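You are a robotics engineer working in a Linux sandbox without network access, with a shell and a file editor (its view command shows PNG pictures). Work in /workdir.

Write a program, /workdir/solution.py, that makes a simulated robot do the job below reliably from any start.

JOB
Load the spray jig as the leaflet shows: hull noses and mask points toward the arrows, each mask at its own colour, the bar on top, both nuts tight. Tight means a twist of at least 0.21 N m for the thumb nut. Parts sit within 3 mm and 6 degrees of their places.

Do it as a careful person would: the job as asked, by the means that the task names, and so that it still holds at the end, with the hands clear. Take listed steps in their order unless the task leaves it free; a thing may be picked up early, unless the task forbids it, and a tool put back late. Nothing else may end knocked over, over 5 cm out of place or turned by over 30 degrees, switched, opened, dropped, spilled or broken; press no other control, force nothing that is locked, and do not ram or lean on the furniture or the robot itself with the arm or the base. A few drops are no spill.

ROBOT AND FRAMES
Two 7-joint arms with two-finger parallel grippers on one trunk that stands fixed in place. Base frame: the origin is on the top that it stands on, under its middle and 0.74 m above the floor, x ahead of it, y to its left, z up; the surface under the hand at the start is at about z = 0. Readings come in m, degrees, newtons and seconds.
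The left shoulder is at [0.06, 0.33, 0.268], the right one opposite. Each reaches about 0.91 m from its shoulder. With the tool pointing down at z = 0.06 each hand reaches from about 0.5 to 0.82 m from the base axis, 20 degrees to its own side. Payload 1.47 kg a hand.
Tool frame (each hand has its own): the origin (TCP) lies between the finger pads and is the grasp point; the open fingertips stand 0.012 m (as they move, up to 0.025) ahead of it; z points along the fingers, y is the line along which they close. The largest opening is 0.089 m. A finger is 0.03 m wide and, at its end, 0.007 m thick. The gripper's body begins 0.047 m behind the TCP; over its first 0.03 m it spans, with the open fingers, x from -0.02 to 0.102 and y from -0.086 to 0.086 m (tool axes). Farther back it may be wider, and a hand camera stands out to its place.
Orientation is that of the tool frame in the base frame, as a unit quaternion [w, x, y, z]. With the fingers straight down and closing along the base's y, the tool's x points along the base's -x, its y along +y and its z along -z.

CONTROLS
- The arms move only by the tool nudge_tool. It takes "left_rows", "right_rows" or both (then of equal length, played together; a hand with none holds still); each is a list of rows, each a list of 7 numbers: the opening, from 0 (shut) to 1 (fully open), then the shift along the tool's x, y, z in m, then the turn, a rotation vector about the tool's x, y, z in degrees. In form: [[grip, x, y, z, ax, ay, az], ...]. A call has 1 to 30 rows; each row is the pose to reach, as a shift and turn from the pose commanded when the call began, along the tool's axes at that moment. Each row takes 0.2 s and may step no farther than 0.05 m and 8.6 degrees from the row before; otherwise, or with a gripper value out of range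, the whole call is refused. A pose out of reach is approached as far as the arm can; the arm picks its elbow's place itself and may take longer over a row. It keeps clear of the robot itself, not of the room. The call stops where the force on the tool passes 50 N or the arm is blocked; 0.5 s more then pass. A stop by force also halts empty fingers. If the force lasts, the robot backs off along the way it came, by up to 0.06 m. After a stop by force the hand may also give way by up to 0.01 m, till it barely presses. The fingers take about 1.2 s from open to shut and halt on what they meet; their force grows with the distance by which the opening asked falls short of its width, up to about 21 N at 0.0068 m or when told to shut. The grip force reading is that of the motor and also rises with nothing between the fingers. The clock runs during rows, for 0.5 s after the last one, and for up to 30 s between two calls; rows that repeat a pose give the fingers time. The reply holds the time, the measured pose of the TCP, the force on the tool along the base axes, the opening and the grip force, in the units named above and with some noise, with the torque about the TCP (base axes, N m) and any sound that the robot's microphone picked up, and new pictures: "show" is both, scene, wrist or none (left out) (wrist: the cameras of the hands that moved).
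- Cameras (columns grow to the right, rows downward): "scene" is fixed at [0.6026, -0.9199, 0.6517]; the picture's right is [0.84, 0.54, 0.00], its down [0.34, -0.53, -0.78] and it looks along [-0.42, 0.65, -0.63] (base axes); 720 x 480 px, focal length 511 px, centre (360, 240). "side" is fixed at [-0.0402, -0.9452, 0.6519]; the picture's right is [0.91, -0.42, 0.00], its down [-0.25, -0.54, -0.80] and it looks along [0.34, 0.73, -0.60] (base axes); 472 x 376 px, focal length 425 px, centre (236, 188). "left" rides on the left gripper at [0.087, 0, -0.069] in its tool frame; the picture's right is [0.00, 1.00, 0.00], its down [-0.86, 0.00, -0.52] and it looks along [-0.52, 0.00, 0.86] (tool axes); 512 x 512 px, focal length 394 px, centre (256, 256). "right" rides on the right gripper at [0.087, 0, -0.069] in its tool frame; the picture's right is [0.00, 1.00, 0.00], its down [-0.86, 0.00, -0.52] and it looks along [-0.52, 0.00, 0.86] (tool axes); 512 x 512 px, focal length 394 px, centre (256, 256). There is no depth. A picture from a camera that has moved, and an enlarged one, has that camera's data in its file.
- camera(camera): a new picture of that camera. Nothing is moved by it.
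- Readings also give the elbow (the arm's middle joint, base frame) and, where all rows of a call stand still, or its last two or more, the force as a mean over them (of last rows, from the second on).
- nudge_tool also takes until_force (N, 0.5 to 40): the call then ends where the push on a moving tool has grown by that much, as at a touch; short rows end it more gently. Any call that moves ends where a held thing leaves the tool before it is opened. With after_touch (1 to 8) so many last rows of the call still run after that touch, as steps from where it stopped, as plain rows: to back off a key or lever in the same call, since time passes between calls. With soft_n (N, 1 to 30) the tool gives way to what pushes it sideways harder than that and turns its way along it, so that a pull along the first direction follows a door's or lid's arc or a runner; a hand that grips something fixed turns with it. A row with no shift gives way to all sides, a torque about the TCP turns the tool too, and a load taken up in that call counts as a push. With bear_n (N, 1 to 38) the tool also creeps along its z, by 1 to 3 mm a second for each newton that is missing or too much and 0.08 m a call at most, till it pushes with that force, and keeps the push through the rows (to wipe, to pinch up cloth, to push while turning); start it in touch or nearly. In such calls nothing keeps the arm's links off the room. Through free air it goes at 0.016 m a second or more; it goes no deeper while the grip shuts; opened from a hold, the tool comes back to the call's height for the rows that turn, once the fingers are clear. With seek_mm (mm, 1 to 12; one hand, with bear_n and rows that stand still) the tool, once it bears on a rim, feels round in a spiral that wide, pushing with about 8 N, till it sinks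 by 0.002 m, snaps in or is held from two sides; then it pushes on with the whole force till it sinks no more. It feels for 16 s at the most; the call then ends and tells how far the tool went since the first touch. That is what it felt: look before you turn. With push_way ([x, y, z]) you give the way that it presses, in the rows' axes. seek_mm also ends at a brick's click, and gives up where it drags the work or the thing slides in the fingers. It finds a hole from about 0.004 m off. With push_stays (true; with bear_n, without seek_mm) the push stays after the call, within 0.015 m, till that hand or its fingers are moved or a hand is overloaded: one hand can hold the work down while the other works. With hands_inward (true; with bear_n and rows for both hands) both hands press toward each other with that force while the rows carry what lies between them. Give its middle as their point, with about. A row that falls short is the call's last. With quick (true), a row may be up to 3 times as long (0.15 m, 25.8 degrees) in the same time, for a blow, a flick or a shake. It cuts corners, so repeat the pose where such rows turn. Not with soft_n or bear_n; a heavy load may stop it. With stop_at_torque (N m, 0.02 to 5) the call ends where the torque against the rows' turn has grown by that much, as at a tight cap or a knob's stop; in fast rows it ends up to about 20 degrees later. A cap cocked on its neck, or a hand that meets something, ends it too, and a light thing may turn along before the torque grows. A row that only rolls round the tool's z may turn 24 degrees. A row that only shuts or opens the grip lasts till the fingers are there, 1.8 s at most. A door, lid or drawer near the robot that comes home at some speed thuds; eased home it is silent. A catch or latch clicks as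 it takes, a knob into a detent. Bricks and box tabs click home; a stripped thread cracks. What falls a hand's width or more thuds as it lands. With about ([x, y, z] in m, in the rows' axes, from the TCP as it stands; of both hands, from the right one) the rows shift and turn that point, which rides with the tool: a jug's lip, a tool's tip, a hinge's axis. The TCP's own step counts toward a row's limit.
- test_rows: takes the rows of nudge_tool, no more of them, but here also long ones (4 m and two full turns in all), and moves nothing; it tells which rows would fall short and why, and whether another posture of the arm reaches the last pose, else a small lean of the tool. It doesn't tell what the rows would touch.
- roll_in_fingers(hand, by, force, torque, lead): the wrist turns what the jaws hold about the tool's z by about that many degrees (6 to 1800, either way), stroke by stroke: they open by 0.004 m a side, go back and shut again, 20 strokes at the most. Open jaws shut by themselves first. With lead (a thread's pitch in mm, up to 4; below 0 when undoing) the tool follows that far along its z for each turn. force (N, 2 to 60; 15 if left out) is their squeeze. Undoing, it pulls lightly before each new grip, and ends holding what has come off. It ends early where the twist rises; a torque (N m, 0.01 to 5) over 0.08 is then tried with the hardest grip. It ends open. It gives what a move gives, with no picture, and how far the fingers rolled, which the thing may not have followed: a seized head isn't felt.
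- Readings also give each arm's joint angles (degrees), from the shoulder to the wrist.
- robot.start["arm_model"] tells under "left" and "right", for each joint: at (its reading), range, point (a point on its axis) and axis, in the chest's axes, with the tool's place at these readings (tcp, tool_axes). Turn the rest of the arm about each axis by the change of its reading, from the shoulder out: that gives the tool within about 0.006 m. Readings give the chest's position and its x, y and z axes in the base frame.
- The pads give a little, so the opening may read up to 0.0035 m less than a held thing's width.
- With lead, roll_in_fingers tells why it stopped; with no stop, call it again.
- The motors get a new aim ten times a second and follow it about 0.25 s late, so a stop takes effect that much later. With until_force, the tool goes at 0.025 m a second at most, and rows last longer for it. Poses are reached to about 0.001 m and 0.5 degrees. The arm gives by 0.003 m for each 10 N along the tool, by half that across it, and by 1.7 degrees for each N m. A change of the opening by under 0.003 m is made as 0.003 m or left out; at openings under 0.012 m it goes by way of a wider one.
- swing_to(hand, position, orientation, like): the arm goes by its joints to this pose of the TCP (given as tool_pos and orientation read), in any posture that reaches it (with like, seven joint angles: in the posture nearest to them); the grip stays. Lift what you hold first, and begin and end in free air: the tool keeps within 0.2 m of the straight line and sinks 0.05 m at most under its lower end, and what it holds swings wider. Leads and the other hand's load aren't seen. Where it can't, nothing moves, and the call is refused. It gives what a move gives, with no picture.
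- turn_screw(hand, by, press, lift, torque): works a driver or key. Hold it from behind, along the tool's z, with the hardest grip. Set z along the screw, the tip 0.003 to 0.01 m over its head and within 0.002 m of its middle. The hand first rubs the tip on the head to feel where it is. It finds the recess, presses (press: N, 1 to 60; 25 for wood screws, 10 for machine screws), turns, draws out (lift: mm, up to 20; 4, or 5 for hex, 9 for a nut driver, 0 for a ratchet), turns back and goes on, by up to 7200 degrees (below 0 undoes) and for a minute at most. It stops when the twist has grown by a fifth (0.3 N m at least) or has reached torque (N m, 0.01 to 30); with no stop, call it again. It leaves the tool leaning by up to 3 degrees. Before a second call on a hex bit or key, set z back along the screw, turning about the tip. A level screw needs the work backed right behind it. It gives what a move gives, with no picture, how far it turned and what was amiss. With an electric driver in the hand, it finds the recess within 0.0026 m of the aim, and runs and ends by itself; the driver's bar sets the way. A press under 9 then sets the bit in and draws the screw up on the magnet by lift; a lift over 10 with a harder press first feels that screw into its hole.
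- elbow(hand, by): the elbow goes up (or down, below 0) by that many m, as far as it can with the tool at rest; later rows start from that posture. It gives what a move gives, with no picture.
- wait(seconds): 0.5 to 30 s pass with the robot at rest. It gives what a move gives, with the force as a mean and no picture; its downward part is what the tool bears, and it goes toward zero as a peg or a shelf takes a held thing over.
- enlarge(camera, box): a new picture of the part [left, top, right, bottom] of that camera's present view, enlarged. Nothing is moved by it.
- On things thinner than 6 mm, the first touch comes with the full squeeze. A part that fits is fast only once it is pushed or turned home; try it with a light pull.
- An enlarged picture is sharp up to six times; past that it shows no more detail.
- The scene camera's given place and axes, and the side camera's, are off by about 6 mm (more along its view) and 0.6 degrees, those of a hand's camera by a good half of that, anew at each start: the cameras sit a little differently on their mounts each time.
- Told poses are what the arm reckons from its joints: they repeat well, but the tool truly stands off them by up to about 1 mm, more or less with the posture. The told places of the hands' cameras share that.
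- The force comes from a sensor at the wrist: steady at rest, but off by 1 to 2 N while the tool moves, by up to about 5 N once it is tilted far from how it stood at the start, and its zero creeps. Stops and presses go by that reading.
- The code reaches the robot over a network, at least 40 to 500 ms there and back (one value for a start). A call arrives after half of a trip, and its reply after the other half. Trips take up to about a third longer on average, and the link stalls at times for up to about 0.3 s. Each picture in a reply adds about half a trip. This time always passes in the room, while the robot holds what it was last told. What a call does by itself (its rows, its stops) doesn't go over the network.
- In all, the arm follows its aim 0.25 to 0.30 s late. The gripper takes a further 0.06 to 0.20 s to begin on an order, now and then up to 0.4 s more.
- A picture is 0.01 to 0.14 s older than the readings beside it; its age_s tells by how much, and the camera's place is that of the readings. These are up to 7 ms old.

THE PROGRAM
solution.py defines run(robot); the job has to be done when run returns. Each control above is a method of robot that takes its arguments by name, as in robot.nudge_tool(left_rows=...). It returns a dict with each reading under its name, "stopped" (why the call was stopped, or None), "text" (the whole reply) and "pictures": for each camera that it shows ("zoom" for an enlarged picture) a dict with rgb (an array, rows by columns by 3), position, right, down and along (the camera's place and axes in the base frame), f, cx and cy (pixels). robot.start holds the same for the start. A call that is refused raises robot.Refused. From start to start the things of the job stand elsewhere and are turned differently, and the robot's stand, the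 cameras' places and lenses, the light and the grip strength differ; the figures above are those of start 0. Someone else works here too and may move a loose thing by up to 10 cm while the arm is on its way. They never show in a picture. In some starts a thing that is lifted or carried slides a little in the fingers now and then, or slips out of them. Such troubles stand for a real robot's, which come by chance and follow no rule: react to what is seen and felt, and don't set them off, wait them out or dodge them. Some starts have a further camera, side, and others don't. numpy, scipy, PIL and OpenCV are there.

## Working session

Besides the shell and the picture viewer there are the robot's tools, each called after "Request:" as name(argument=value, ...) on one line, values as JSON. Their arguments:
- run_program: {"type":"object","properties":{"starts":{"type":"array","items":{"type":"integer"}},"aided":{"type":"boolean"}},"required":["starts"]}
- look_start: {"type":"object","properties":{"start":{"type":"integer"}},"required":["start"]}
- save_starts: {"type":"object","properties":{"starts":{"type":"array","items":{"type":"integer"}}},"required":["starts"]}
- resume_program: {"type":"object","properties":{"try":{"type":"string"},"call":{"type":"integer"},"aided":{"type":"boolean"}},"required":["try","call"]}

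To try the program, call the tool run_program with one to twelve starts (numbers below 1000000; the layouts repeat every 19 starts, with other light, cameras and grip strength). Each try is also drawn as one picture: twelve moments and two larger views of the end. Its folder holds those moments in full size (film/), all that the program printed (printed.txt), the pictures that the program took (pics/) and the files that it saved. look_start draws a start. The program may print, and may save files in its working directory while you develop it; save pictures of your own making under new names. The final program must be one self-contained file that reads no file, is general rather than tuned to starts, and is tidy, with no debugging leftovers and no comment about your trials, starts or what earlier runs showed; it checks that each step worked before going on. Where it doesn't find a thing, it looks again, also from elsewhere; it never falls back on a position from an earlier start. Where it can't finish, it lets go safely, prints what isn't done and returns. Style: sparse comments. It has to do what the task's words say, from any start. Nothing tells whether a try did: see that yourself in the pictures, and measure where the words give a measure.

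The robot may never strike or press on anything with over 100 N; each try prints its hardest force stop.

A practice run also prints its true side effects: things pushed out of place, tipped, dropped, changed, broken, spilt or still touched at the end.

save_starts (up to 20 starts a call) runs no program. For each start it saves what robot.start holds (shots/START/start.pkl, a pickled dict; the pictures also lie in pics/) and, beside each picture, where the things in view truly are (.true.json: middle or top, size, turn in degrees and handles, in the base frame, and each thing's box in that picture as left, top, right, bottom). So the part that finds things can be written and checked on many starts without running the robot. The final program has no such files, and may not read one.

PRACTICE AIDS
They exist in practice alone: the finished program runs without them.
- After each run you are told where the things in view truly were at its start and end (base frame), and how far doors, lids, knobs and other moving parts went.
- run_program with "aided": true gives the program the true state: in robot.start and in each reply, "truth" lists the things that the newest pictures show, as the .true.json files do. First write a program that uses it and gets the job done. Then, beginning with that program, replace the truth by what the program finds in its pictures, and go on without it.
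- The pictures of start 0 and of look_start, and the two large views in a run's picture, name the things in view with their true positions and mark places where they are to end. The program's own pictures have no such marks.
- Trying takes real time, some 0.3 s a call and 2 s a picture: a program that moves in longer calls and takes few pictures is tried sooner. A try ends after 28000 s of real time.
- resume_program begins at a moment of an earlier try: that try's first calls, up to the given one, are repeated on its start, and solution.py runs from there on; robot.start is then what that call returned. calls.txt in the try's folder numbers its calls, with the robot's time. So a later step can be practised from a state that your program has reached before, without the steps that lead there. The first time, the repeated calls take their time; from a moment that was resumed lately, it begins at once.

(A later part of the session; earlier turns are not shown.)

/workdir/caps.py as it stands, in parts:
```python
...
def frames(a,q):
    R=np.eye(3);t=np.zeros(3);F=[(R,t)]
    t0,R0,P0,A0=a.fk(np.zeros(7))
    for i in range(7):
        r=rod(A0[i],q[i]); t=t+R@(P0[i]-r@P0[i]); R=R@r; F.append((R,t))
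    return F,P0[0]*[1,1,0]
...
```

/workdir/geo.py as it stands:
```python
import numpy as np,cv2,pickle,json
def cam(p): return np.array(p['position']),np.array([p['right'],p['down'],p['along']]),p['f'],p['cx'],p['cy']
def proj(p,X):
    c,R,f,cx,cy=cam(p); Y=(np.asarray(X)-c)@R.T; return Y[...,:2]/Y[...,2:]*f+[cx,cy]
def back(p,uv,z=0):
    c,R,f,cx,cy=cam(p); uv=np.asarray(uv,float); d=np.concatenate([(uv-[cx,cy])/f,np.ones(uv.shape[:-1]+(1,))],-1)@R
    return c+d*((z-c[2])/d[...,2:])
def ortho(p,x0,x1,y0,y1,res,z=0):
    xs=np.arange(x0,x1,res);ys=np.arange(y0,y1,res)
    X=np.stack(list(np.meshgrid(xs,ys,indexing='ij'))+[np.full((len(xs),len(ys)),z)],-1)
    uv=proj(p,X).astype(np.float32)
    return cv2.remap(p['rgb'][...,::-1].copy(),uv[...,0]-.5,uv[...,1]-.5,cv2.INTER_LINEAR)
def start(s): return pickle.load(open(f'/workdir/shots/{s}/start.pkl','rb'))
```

View /workdir/v/a.png

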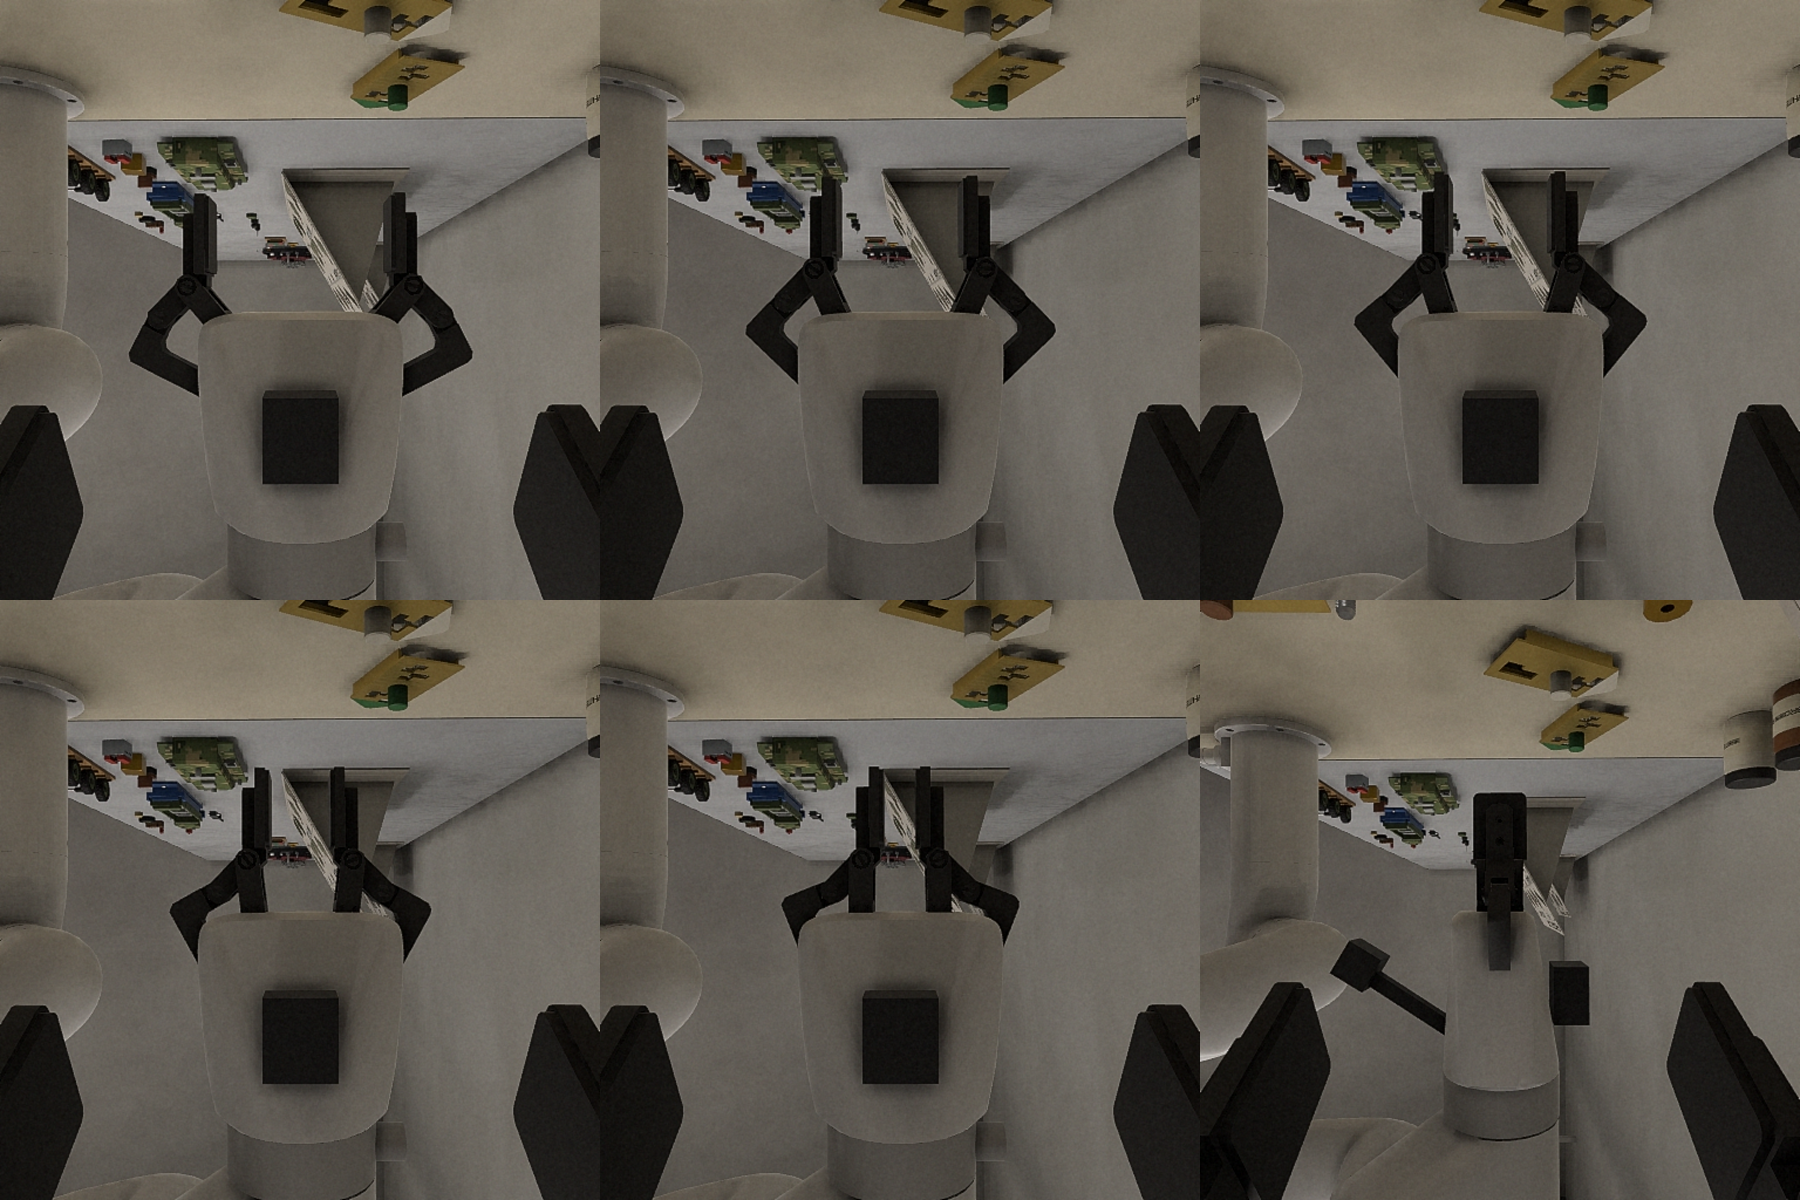

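View /workdir/v/b.png

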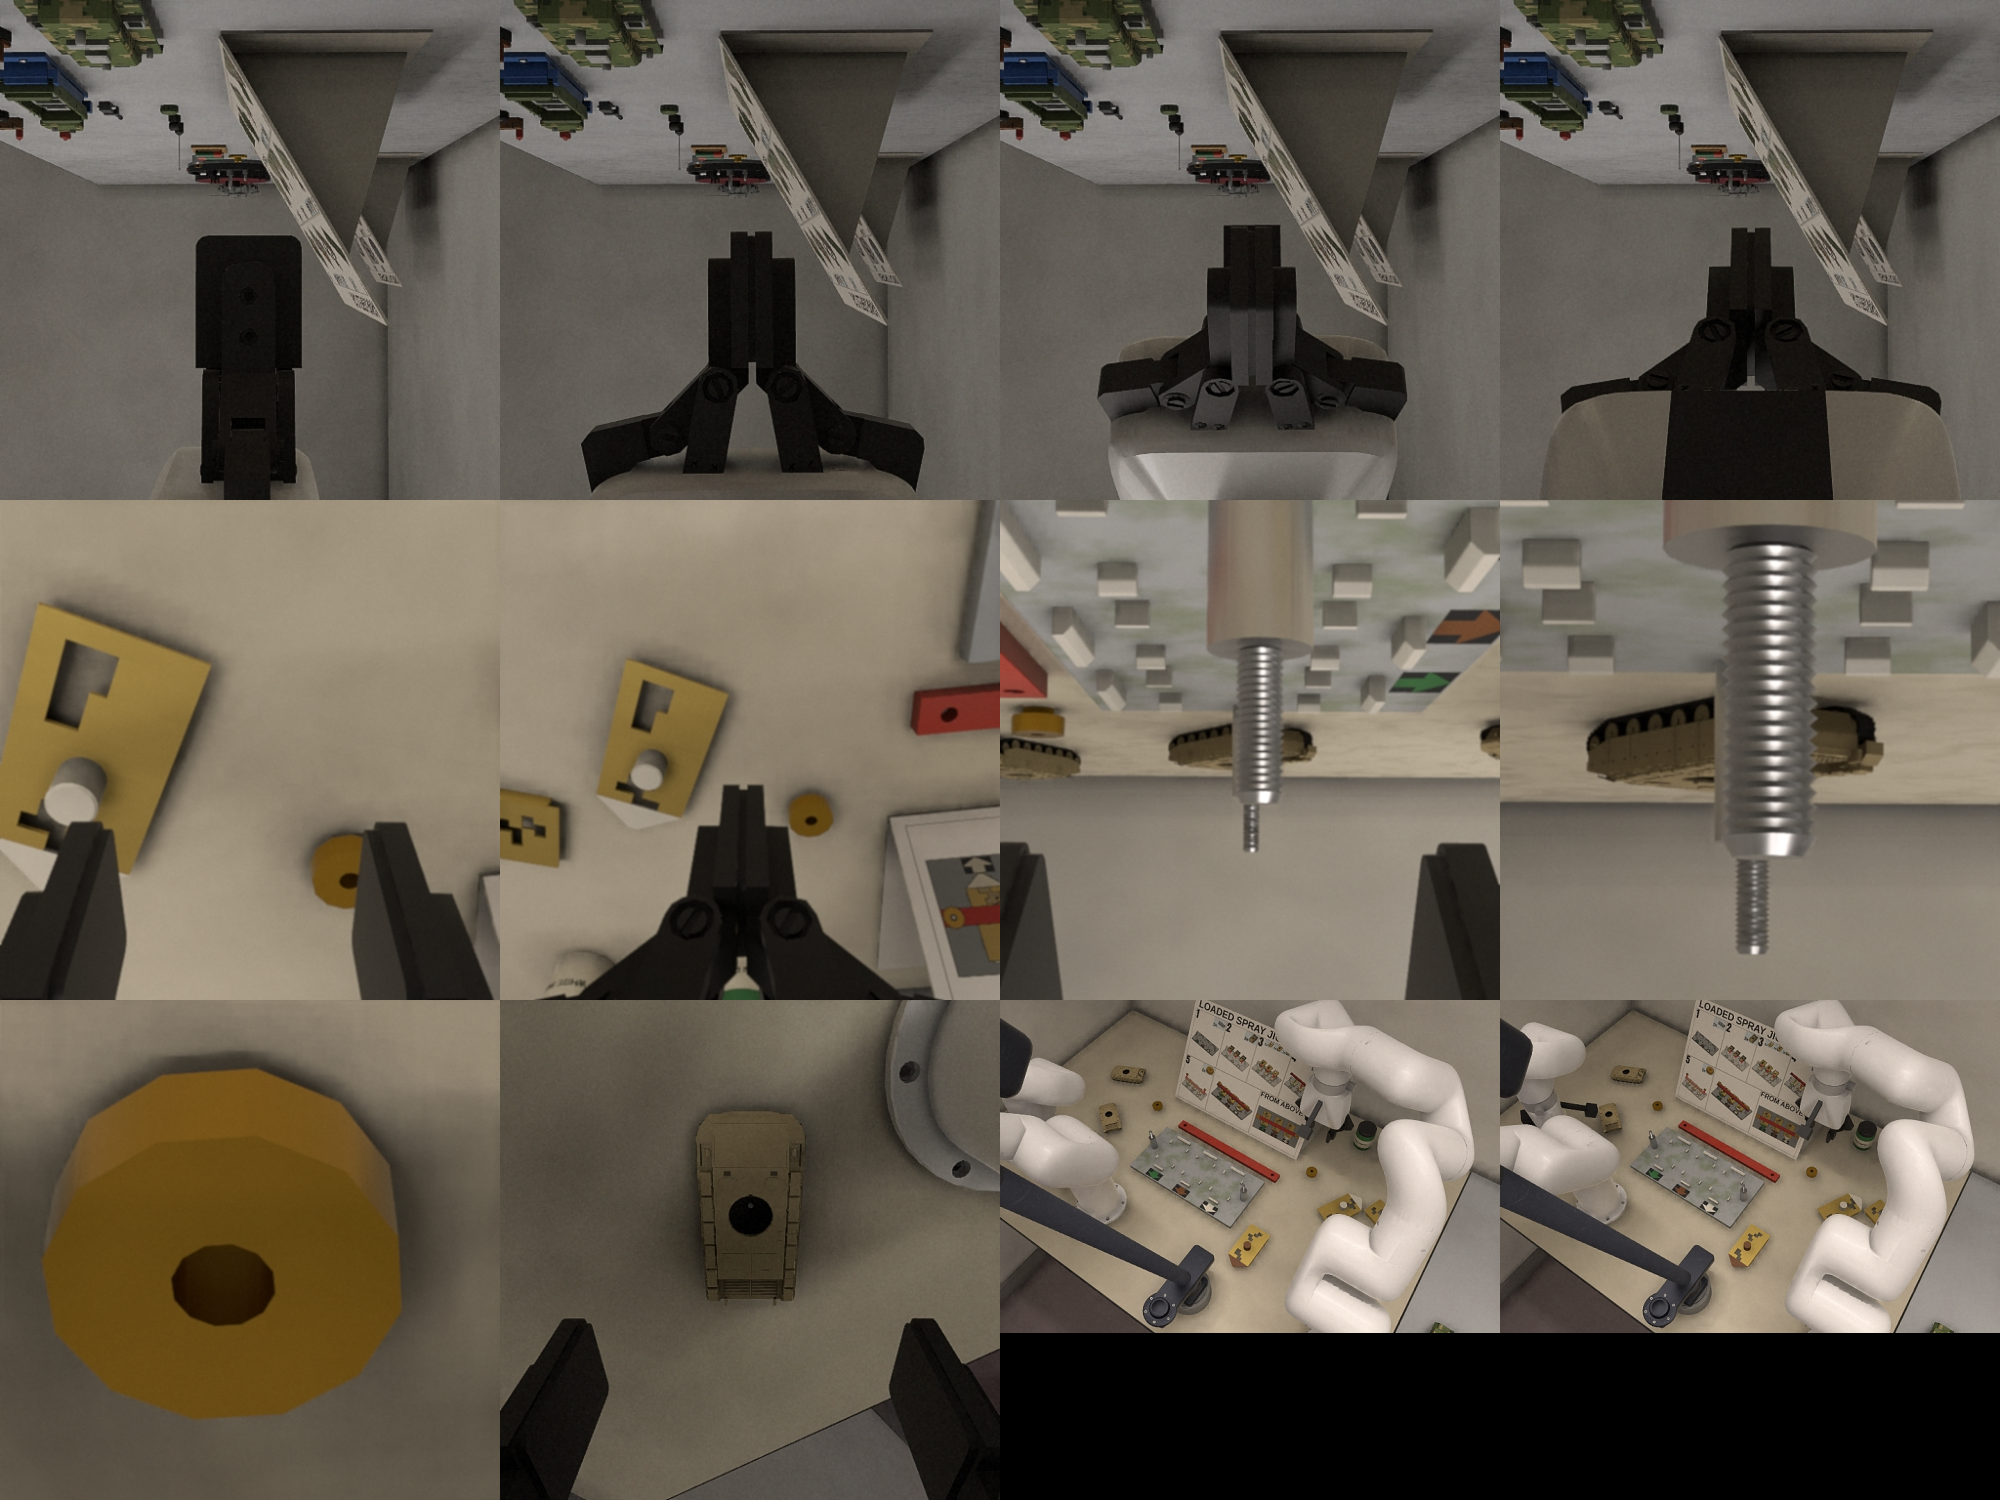

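```bash
cd /workdir; python3 - <<'E'
from geo import *
def L(n,r='003_start0'): return pickle.load(open(f'runs/{r}/{n}.pkl','rb'))[0]
def grid(o,x0,y0,res,step=0.01):
    for k in range(-100,100):
        v=k*step
        i=int(round((v-x0)/res)); j=int(round((v-y0)/res))
        if 0<=i<o.shape[0]: cv2.line(o,(0,i),(12,i),(0,0,255),1); cv2.putText(o,str(int(round(v*1000))),(14,i+4),0,0.35,(0,0,255),1)
        if 0<=j<o.shape[1]: cv2.line(o,(j,0),(j,12),(0,0,255),1); cv2.putText(o,str(int(round(v*1000))),(j-10,24),0,0.35,(0,0,255),1)
def local(p,c,yaw,z,hx,hy,res):
    xs=np.arange(-hx,hx,res);ys=np.arange(-hy,hy,res); a=np.radians(yaw)
    Y,X=np.meshgrid(ys,xs,indexing='ij')
    W=np.stack([c[0]+X*np.cos(a)+Y*np.sin(a),c[1]+X*np.sin(a)-Y*np.cos(a),X*0+z],-1)
    uv=proj(p,W).astype(np.float32)
    o=cv2.remap(p['rgb'][...,::-1].copy(),uv[...,0]-.5,uv[...,1]-.5,cv2.INTER_CUBIC); o=cv2.convertScaleAbs(o,alpha=1.5); grid(o,-hy,-hx,res); return o
a=local(L('hull0z'),(0.364,0.204),104,0.022,0.07,0.04,0.00016)
b=local(L('hull1z'),(0.364,0.204),104,0.022,0.07,0.04,0.00016)
c=local(L('mask0z'),(0.409,-0.533),-89,0.013,0.07,0.04,0.00016)
d=local(L('near','004_start14'),(0.077,0.473),-38,0.022,0.07,0.04,0.00016)
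cv2.imwrite('v/a.png',np.vstack([np.hstack([a,b]),np.hstack([c,d])]))
cv2.imwrite('v/b.png',np.vstack([local(L(n),(0.312,-0.12),90,0.012,0.18,0.09,0.00025) for n in('jig2','jig0')]))
E
```

```text
(no output)
```

View /workdir/v/a.png

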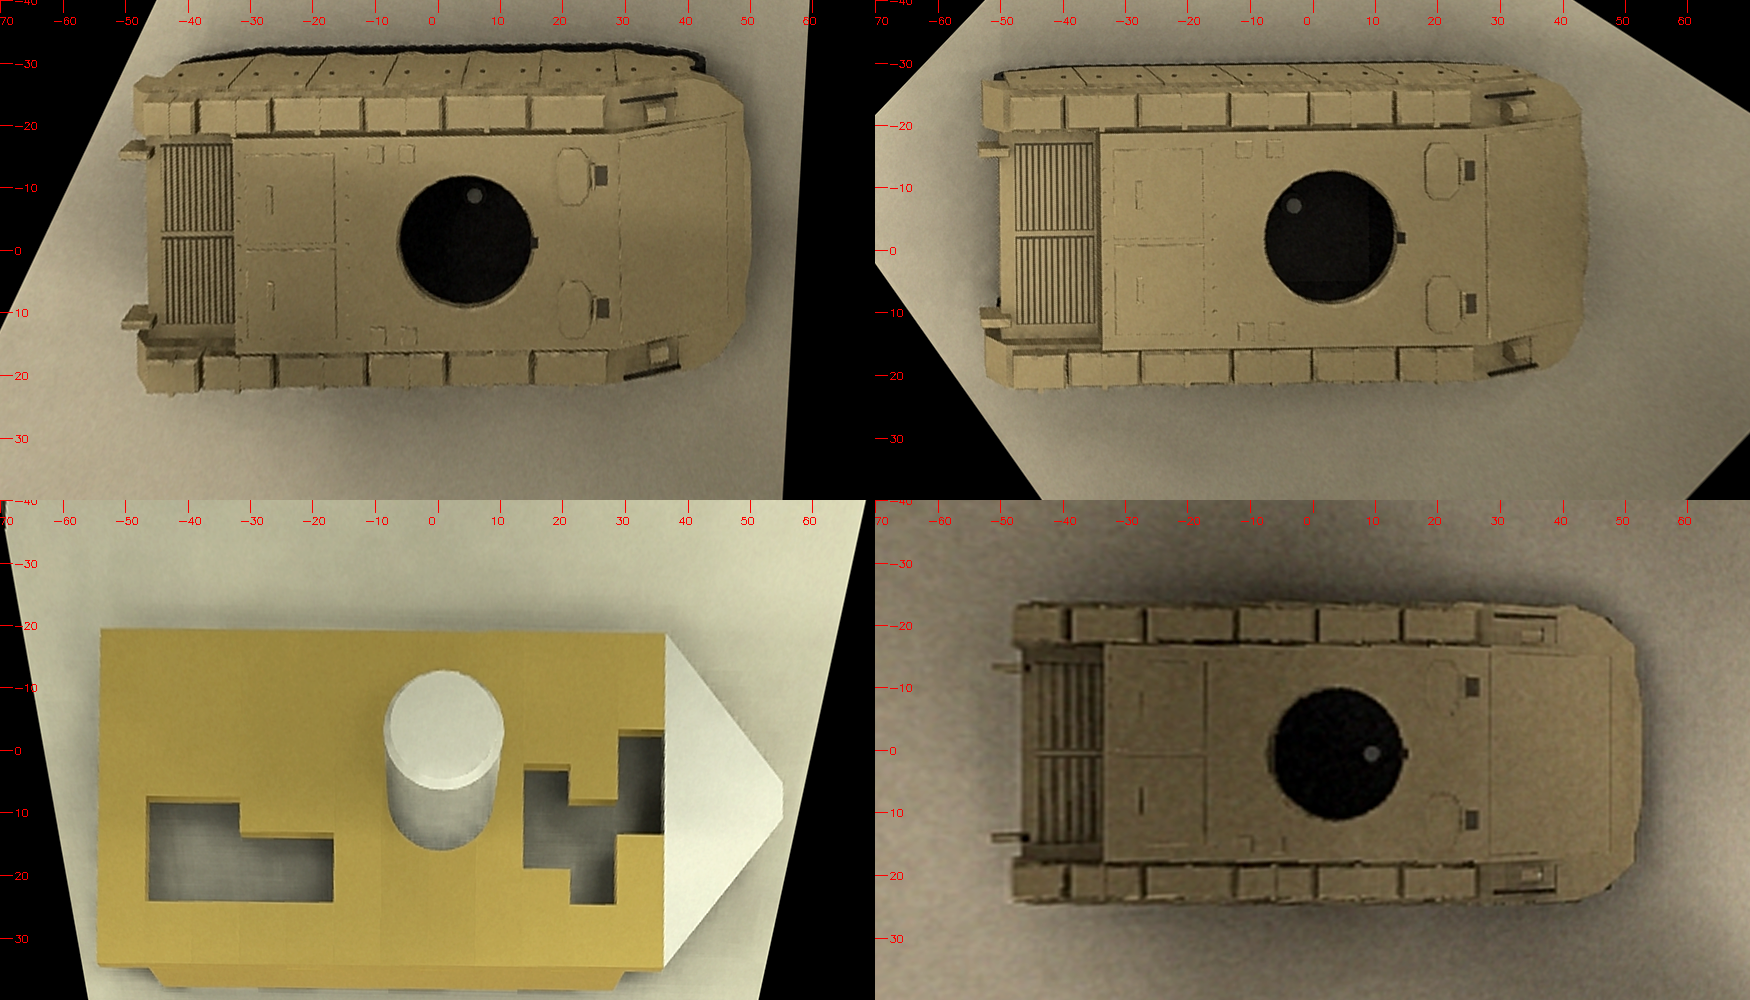

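View /workdir/v/b.png

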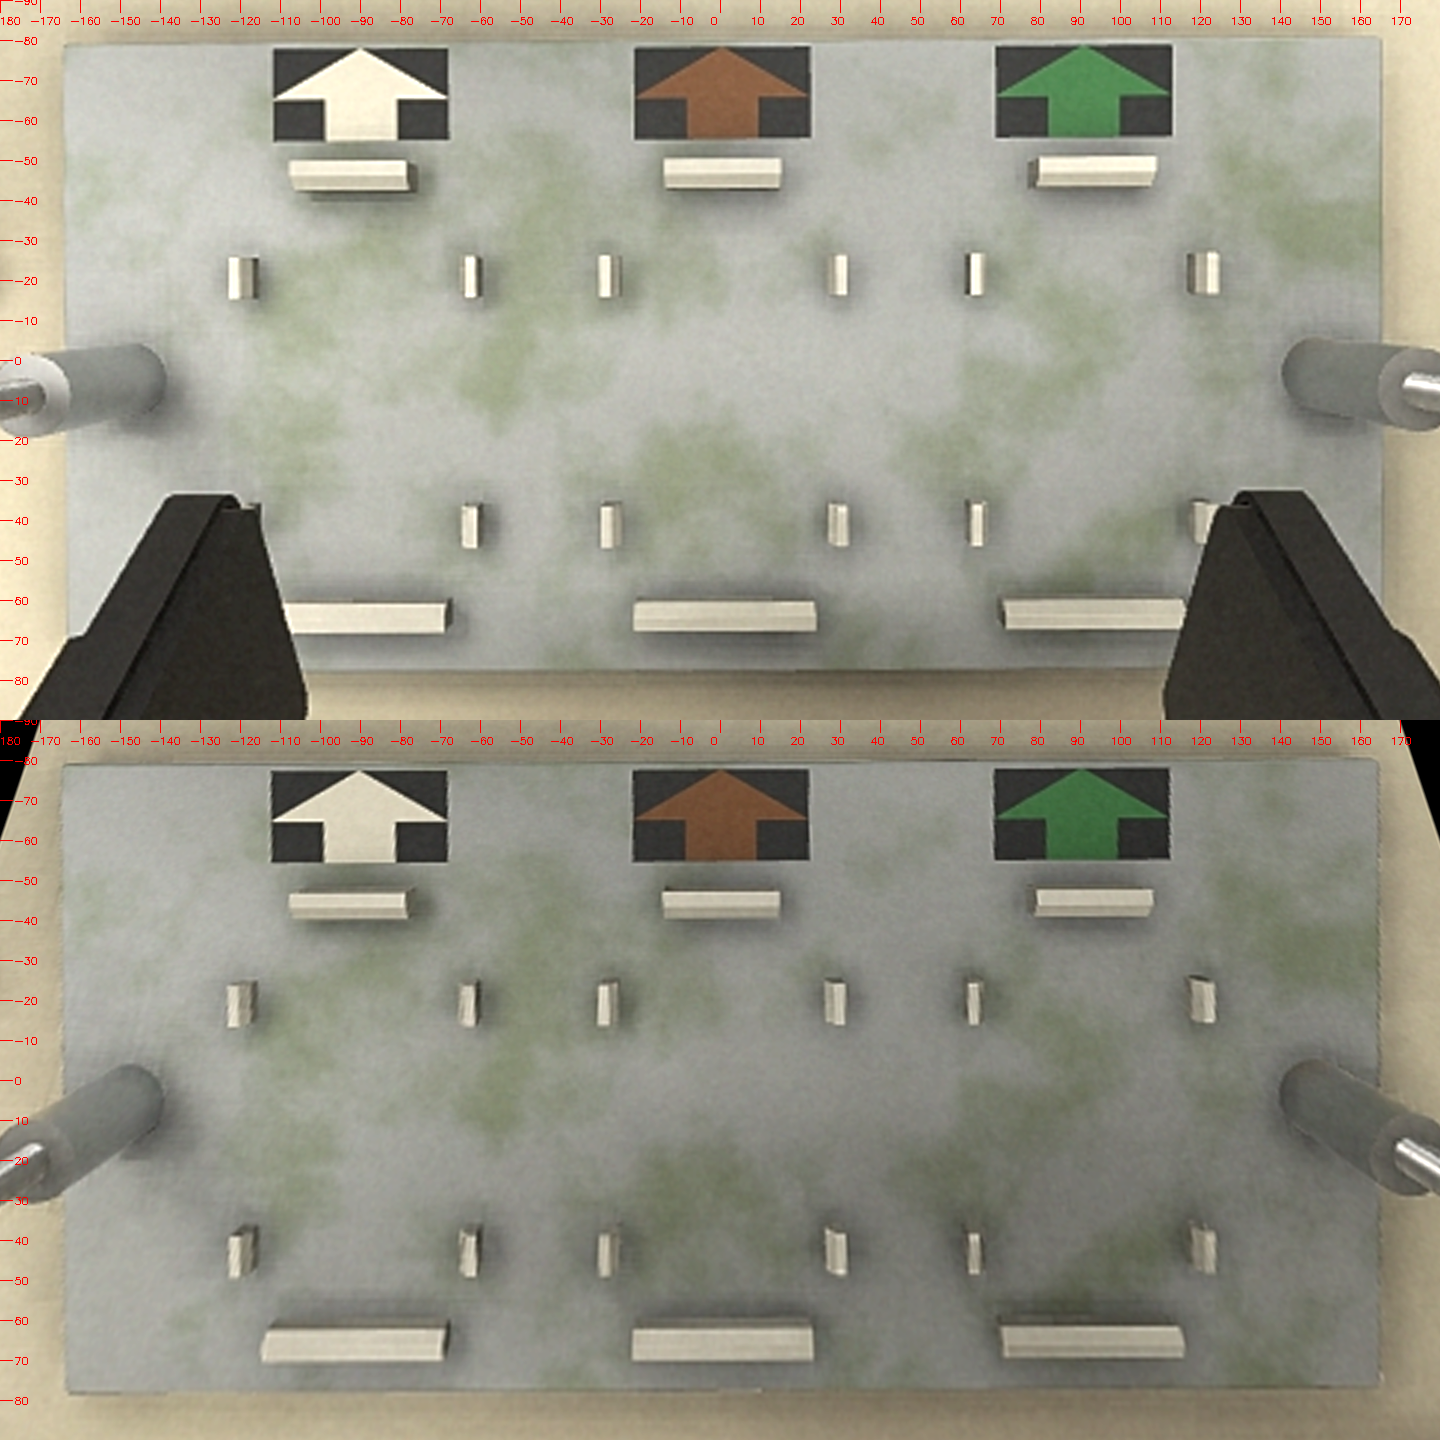

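```bash
mkdir -p /workdir/src; cd /workdir/src; cat > 00_head.py <<'E'
"""Loads the spray jig: three hulls, three masks, the clamp bar and two thumb nuts."""
from dataclasses import dataclass

import cv2
import numpy as np
from scipy.ndimage import map_coordinates
from scipy.optimize import least_squares
from scipy.spatial.transform import Rotation

MM = 0.001
DEG = np.pi / 180
HANDS = ("left", "right")


class Trouble(Exception):
    """A step did not work; the caller may try it again another way."""


# ---------------------------------------------------------------- frames

def turn_about(axis, angle):
    c, s = np.cos(angle), np.sin(angle)
    i, j = (axis + 1) % 3, (axis + 2) % 3
    m = np.zeros(np.shape(angle) + (3, 3))
    m[..., axis, axis] = 1
    m[..., i, i], m[..., i, j], m[..., j, i], m[..., j, j] = c, -s, s, c
    return m


def ry(angle):
    return turn_about(1, angle)


def rz(angle):
    return turn_about(2, angle)


def frame(place=(0, 0, 0), axes=None):
    m = np.eye(4)
    m[:3, 3] = place
    if axes is not None:
        m[:3, :3] = axes
    return m


def flat(x, y, yaw=0.0, z=0.0):
    return frame((x, y, z), rz(yaw))


def small(six):
    return frame(six[:3], Rotation.from_rotvec(six[3:]).as_matrix())


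def six_of(m):
    return np.r_[m[:3, 3], Rotation.from_matrix(m[:3, :3]).as_rotvec()]


def inv(m):
    return frame(-m[:3, :3].T @ m[:3, 3], m[:3, :3].T)


def carry(m, points):
    return np.asarray(points) @ m[:3, :3].T + m[:3, 3]


def raised(m, dz):
    return frame((0, 0, dz)) @ m


def yaw_of(m):
    return np.arctan2(m[1, 0], m[0, 0])


def tilt_of(m):
    return np.arccos(min(1.0, m[2, 2]))


def wrap(angle):
    return (angle + np.pi) % (2 * np.pi) - np.pi


def unit(v):
    return v / np.maximum(np.linalg.norm(v, axis=-1, keepdims=True), 1e-12)


def apart(a, b):
    """Distance and angle between two frames."""
    d = six_of(inv(a) @ b)
    return np.linalg.norm(d[:3]), np.linalg.norm(d[3:])


def fingers_down(x, y, z, yaw):
    """Tool frame with its x, the camera's side, toward yaw."""
    return frame((x, y, z), rz(yaw) @ np.diag([1.0, -1.0, -1.0]))


E
cat > 10_arm.py <<'E'
# ---------------------------------------------------------------- the arms' shape and reach

FULL_OPENING = 0.0888

# Outline of the left arm in mm, link by link, as radius and polyline; the right arm mirrors it.
LINKS = (
    (50, ((0, 0, 0), (0, -95, 0), (0, -85, 100), (0, 0, 172))),
    (49, ((0, 0, 172), (0, -20, 232), (52, -20, 293))),
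    (48, ((0, -20, 0), (0, 85, 0), (-70, 85, 40), (-77, 80, 115), (-77, 0, 130), (-77, 0, 170))),
    (39, ((0, 0, -170), (0, 65, -70), (0, 70, 0))),
    (43, ((0, 60, 0), (0, -15, 0), (-76, 0, 0), (-76, 0, 105))),
)


def beads(radius, line, spacing):
    line = np.array(line, float)
    out = [line[:1]]
    for a, b in zip(line, line[1:]):
        out.append(np.linspace(a, b, int(np.ceil(np.linalg.norm(b - a) / spacing)) + 1)[1:])
    out = np.vstack(out)
    return np.c_[out, np.full(len(out), radius)] * MM


def tip_reach(opening):
    """How far the fingertips stand ahead of the TCP."""
    return np.sqrt(0.055 ** 2 - max(0.0, opening / 2 - 0.009) ** 2) - 0.030


def hand_balls(opening):
    w, tip = opening / 2 / MM, tip_reach(opening) / MM
    parts = [beads(27, ((0, -26, -72), (0, 26, -72)), 30), beads(31, ((0, -20, -110), (0, 20, -110)), 40),
             beads(20, ((-32, 0, -88),), 1), beads(19, ((85, 0, -72),), 1), beads(10, ((58, 0, -90),), 1)]
    for s in (-1, 1):
        parts.append(beads(9, ((0, s * (w + 12), tip - 44), (0, s * (46 + 0.73 * w), 1.95 * tip - 92)), 10))
        parts += [beads(7, ((x, s * (w + 5), tip - 7), (x, s * (w + 6), tip - 37)), 15) for x in (-9, 9)]
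    return np.vstack(parts)


class Arm:
    """Kinematics of one arm, for many postures at a time."""

    def __init__(self, start, hand):
        model = start["arm_model"][hand]
        chest = frame(start["chest position"])
        moved, points, axes = np.eye(4), [], []
        for at, point, axis in zip(model["at"], np.array(model["point"]), np.array(model["axis"])):
            points.append(carry(chest @ moved, point))
            axes.append(moved[:3, :3] @ axis)
            back = Rotation.from_rotvec(-unit(axis) * at * DEG).as_matrix()
            moved = moved @ frame(point - back @ point, back)
        tcp = carry(chest @ moved, model["tcp"])
        self.sign = np.sign(np.sum(axes, axis=1))
        self.rest = np.round(moved[:3, :3] @ np.array(model["tool_axes"]).T)
        self.shoulder = points[1]
        self.upper, self.fore, self.hand = (
            v * (1, 0, 1) for v in (points[3] - points[1], points[5] - points[3], tcp - points[5]))
        self.low, self.high = np.array(model["range"]).T * DEG
        side = np.sign(self.shoulder[1])
        self.links = [beads(r, line, 45) * (1, side, 1, 1) for r, line in LINKS]
        self.column = beads(50, ((0, 0, 25), (0, 0, 230)), 35) + np.r_[self.shoulder[:2], 0, 0]

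    def chain(self, q):
        """Origins and axes of the five links and of the tool."""
        t = np.atleast_2d(q) * self.sign
        m2 = rz(t[:, 0]) @ ry(t[:, 1])
        m3 = m2 @ rz(t[:, 2])
        m4 = m3 @ ry(t[:, 3])
        m5 = m4 @ rz(t[:, 4])
        m6 = m5 @ ry(t[:, 5])
        shoulder = np.broadcast_to(self.shoulder, (len(t), 3))
        elbow = shoulder + m3 @ self.upper
        wrist = elbow + m4 @ self.fore
        return ((shoulder, shoulder, elbow, wrist, wrist, wrist + m6 @ self.hand),
                (m2, m3, m4, m5, m6, m6 @ rz(t[:, 6]) @ self.rest))

    def tool(self, q):
        places, axes = self.chain(q)
        return frame(places[-1][0], axes[-1][0])

    def balls(self, q, hand):
        """Balls that cover each link and the hand."""
        return [np.concatenate([p[:, None] + b[:, :3] @ m.transpose(0, 2, 1),
                                np.broadcast_to(b[:, 3:], (len(p), len(b), 1))], axis=2)
                for p, m, b in zip(*self.chain(q), self.links + [hand])]

    def jacobian(self, q):
        (s, _, e, w, _, p), (m2, m3, m4, m5, m6, tool) = self.chain(q)
        up = np.broadcast_to((0.0, 0.0, 1.0), s.shape)
        axes = np.stack([up, m2[..., 1], m3[..., 2], m4[..., 1], m5[..., 2], m6[..., 1], m6[..., 2]], 1)
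        axes = axes * self.sign[:, None]
        levers = p[:, None] - np.stack([s, s, s, e, w, w, p], 1)
        return np.concatenate([np.cross(axes, levers), 0.3 * axes], 2).transpose(0, 2, 1), p, tool

    def follow(self, q, target, steps=8):
        """Postures reached by the least joint motion to a tool frame, and whether they got there."""
        q = np.array(np.atleast_2d(q))
        for left in [*range(steps, 0, -1), 1, 1]:
            j, p, tool = self.jacobian(q)
            spin = Rotation.from_matrix(target[:3, :3] @ tool.transpose(0, 2, 1)).as_rotvec()
            miss = np.c_[target[:3, 3] - p, 0.3 * spin]
            pull = np.linalg.solve(j @ j.transpose(0, 2, 1) + 1e-5 * np.eye(6), miss[..., None] / left)
            q += np.clip((j.transpose(0, 2, 1) @ pull)[..., 0], -0.4, 0.4)
        return q, np.linalg.norm(miss, axis=1) < MM

    def ease(self, q):
        """How far postures are from losing a direction of motion."""
        return np.linalg.svd(self.jacobian(q)[0], compute_uv=False)[:, -1]

    def play(self, q):
        return np.minimum(q - self.low, self.high - q).min(-1)

    def postures(self, target, step=5 * DEG):
        """All postures that reach a tool frame, sampled over the last joint."""
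        t7 = np.arange(self.low[6], self.high[6], step)
        m6 = target[:3, :3] @ self.rest.T @ rz(-t7)
        span = target[:3, 3] - m6 @ self.hand - self.shoulder
        u, v = np.linalg.norm(self.upper), np.linalg.norm(self.fore)
        cos = ((span ** 2).sum(1) - u * u - v * v) / (2 * u * v)
        t7, m6, span, cos = (a[np.abs(cos) < 1] for a in (t7, m6, span, cos))
        t4 = np.arccos(cos) + np.arctan2(*self.upper[::2]) - np.arctan2(*self.fore[::2])
        inner, span = unit(self.upper + ry(t4) @ self.fore), unit(span)
        y = np.broadcast_to((0.0, 1.0, 0.0), inner.shape)
        own = np.stack([inner, y, np.cross(inner, y)], 1)
        e1 = unit(np.cross((1e-4, 0, 1), span))
        e2 = np.cross(span, e1)
        fore = (own @ ry(t4))[..., 2]
        k0, k1, k2 = ((m6[..., 1] * e).sum(1) for e in (span, e1, e2))
        cos = -fore[:, 0] * k0 / (fore[:, 2] * np.hypot(k1, k2) + 1e-12)
        found = []
        for way in (-1, 1):
            swivel = (np.arctan2(-k1, k2) + way * np.arccos(np.clip(cos, -1, 1)))[:, None]
            across = np.cos(swivel) * e1 + np.sin(swivel) * e2
            m3 = np.stack([span, across, np.cross(span, across)], 2) @ own
            m = (m3 @ ry(t4)).transpose(0, 2, 1) @ m6
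            t5, t6 = np.arctan2(-m[:, 0, 1], m[:, 1, 1]), np.arctan2(-m[:, 2, 0], m[:, 2, 2])
            for s in (-1, 1):
                t = np.c_[np.arctan2(s * m3[:, 1, 2], s * m3[:, 0, 2]), s * np.arccos(np.clip(m3[:, 2, 2], -1, 1)),
                          np.arctan2(s * m3[:, 2, 1], -s * m3[:, 2, 0]), t4, t5, t6, t7]
                found.append(t[np.abs(cos) < 1] * self.sign)
        q = np.vstack(found)
        return q[self.play(q) > 0]


# ---------------------------------------------------------------- free space and paths

TRUNK = np.vstack([beads(45, ((-50, 0, 100), (-90, 0, 850)), 60), beads(55, ((0, 0, 15),), 1),
                   beads(30, ((-110, 0, 80), (45, 0, 80)), 30)])


def ball_gap(a, b):
    d = np.linalg.norm(a[..., :, None, :3] - b[..., None, :, :3], axis=-1)
    return (d - a[..., :, None, 3] - b[..., None, :, 3]).min((-1, -2))


def box_gap(balls, boxes):
    gap = np.full(len(balls), np.inf)
    for place, half in boxes:
        out = np.abs(carry(inv(place), balls[..., :3])) - half
        d = np.linalg.norm(np.maximum(out, 0), axis=-1) + np.minimum(out.max(-1), 0)
        gap = np.minimum(gap, (d - balls[..., 3]).min(1))
    return gap


class Space:
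    """What one arm must keep clear of: boxes in the room, the rest of the robot, and itself."""

    def __init__(self, arm, boxes, others, opening, load=None):
        self.arm, self.boxes, self.others, self.loaded = arm, boxes, others, load is not None
        self.hand = hand_balls(opening) if load is None else np.vstack([hand_balls(opening), load])

    def slack(self, q, floor=0.0):
        """Clearance left over; the hand and its load also stay above floor."""
        q = np.atleast_2d(q)
        if len(q) > 256 or not len(q):
            return np.concatenate([[]] + [self.slack(q[i:i + 256], floor) for i in range(0, len(q), 256)])
        root, upper, elbow, fore, wrist, hand = self.arm.balls(q, self.hand)
        links = np.concatenate([root, upper, elbow, fore, wrist], 1)
        outer = np.concatenate([fore, wrist, hand], 1)
        return np.min([
            box_gap(links, self.boxes) - 0.012, box_gap(hand, self.boxes),
            (links[..., 2] - links[..., 3]).min(1) - 0.1, (hand[..., 2] - hand[..., 3]).min(1) - floor,
            ball_gap(links, self.others) - 0.015, ball_gap(hand, self.others) - 0.008,
            ball_gap(outer, self.arm.column) - 0.004, ball_gap(elbow, self.arm.column),
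            ball_gap(outer, root), ball_gap(hand, np.concatenate([upper, elbow], 1)),
            ball_gap(hand[:, 5:], fore) + 0.005, 0.5 * (self.arm.play(q) - 3 * DEG)], axis=0)

    def route(self, start, goal, floor, rng, tries=400):
        """A chain of postures from start to goal whose straight joint moves are free, or None."""
        ends = np.array([start, goal])
        need = min(0.006, self.slack(ends, floor).min() - 0.002)
        lean = max(25 * DEG, *(np.arccos(-self.arm.chain(ends)[1][-1][:, 2, 2].clip(-1, 1)) + 5 * DEG))

        def free(a, b):
            q = np.linspace(a, b, int(np.abs(b - a).max() / (2.5 * DEG)) + 2)
            if self.loaded and (-self.arm.chain(q)[1][-1][:, 2, 2] < np.cos(lean)).any():
                return False
            return all((self.slack(part, floor) > need).all() for part in (q[::5], q))

        def shortened(path):
            i = 0
            while i < len(path) - 2:
                j = next(j for j in range(len(path) - 1, i, -1) if j == i + 1 or free(path[i], path[j]))
                path, i = path[:i + 1] + path[j:], i + 1
            return path

        def levelled(q, z):
            tool = self.arm.tool(q)
            return self.arm.follow(q, fingers_down(*tool[:2, 3], z, yaw_of(tool)), 4)[0][0]

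        if free(start, goal):
            return [start, goal]
        z0, z1 = (self.arm.tool(q)[2, 3] for q in ends)
        for lift in (0.0, 0.04, 0.1, 0.2):
            shares = (0.25, 0.5, 0.75) if lift == 0 else (0.0, 0.25, 0.5, 0.75, 1.0)
            path = [start, *(levelled(start + s * (goal - start), max(z0, z1) + lift) for s in shares), goal]
            if all(free(a, b) for a, b in zip(path, path[1:])):
                return shortened(path)
        trees = [[(start, None)], [(goal, None)]]
        for n in range(tries):
            aim = start + rng.uniform() * (goal - start) + rng.normal(size=7) * rng.uniform(0.1, 0.9)
            aim = np.clip(aim, self.arm.low, self.arm.high)
            if self.loaded:
                aim = levelled(aim, rng.uniform(min(z0, z1), max(z0, z1) + 0.2))
            grown = []
            for tree in trees[::1 - 2 * (n % 2)]:
                near = min(tree, key=lambda node: np.linalg.norm(node[0] - aim))
                if not grown:
                    aim = near[0] + (aim - near[0]) * min(1, 0.7 / (np.linalg.norm(aim - near[0]) + 1e-9))
                if not free(near[0], aim):
                    break
                tree.append((aim, near))
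                grown.append(tree)
            if len(grown) == 2:
                halves = [[], []]
                for half, tree in zip(halves, trees):
                    node = tree[-1]
                    while node:
                        half.append(node[0])
                        node = node[1]
                return shortened(halves[0][::-1] + halves[1][1:])
        return None


E
cd /workdir; cat > t_kin.py <<'E'
import pickle,time
exec(open('src/00_head.py').read()+open('src/10_arm.py').read())
np.set_printoptions(precision=4,suppress=True,linewidth=150)
d=pickle.load(open('shots/14/start.pkl','rb'))
A={h:Arm(d,h) for h in HANDS}
for h in HANDS:
    a=A[h]; q=np.radians(d[h+'_joint angles']); print(a.sign,a.shoulder,a.upper,a.fore,a.hand,a.tool(q)[:3,3],d[h+'_tool_pos'])
    T=fingers_down(0.3,0.1,0.1,1.0); Q=a.postures(T); print(len(Q),max(apart(a.tool(q),T)[0]+apart(a.tool(q),T)[1] for q in Q))
def sim(h,q0,dz,q1):
    a=A[h]; q,ok=a.follow(np.radians(q0),raised(a.tool(np.radians(q0)),dz),10); print(np.degrees(q[0]).round(1),q1,ok,a.ease(q))
sim('right',[1.1,40.7,53.9,90,145,-67.5,62.2],-0.1,[4.9,47.5,47.3,95.5,138.9,-56,67.1])
sim('right',[4.9,47.5,47.3,95.5,138.9,-56,67.1],0.15,[0.7,38.1,55.7,85,147.7,-73.9,59.7])
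sim('left',[-2.3,-54.4,-49.1,166.2,136.9,-64,128.1],-0.08,[4.6,-39.7,-64.9,172.8,122.4,-43.2,136.9])
sim('left',[36.2, -23.3, -5.9, 143.5, -2.7, 59.8, -148.1],-0.125,[33.6, -11.2, -11.7, 156.5, -4.0, 34.7, -154.8])
a=A['left']
B=np.concatenate(a.balls(np.radians([36.2, -23.3, -5.9, 143.5, -2.7, 59.8, -148.1]),hand_balls(.088)),1)[0]; print('max y',(B[:,1]+B[:,3]).max(),len(B))
sp=Space(a,[],TRUNK,0.0888)
for q in ([-2.3,-54.4,-49.1,166.2,136.9,-64,128.1],[4.6,-39.7,-64.9,172.8,122.4,-43.2,136.9],[2.7,-49.4,-44.6,165.8,142,-60.2,133.2],[33.6, -11.2, -11.7, 156.5, -4.0, 34.7, -154.8]): print(sp.slack(np.radians(q)))
sp=Space(A['right'],[],TRUNK,0.0888)
for q in ([43.2, -32.7, 0.2, 165.1, 81.1, 35.4, 68.0],[44.4, -15.4, -1.3, 163.5, 102.6, 35.5, 40.8],[-55.3, -62.4, 89.5, 106.6, 16.0, 99.9, 108.5]): print(sp.slack(np.radians(q)))
t=time.time(); sp.slack(Q); print(time.time()-t,len(Q))
E
python3 t_kin.py
```

```text
[-1.  1. -1.  1. -1.  1. -1.] [0.0599 0.33   0.2679] [ 0.0525 -0.      0.293 ] [-0.0775  0.      0.3425] [-0.076  -0.      0.2468] [0.3959 0.2393 0.2926] [0.396, 0.2394, 0.2925]
96 9.246422082467139e-13
[1. 1. 1. 1. 1. 1. 1.] [ 0.0599 -0.33    0.2679] [ 0.0525 -0.      0.293 ] [-0.0774  0.      0.3425] [-0.076  -0.      0.2468] [ 0.3844 -0.0733  0.3046] [0.3846, -0.0737, 0.3051]
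69 1.0277995752565632e-12
[  4.6  47.4  47.6  95.5 138.8 -56.1  67.2] [4.9, 47.5, 47.3, 95.5, 138.9, -56, 67.1] [ True] [0.0975]
[  0.8  38.5  55.9  85.1 147.3 -73.9  60. ] [0.7, 38.1, 55.7, 85, 147.7, -73.9, 59.7] [ True] [0.0899]
[  4.6 -39.7 -64.9 172.4 122.6 -43.3 136.5] [4.6, -39.7, -64.9, 172.8, 122.4, -43.2, 136.9] [ True] [0.0721]
[  36.6   -8.3   -7.   153.8   -1.8   34.5 -149.1] [33.6, -11.2, -11.7, 156.5, -4.0, 34.7, -154.8] [ True] [0.1122]
max y 0.49543429977560044 76
[0.0251]
[0.0248]
[0.0072]
[0.0678]
[0.0507]
[0.0594]
[-0.0282]
0.014336347579956055 69
```

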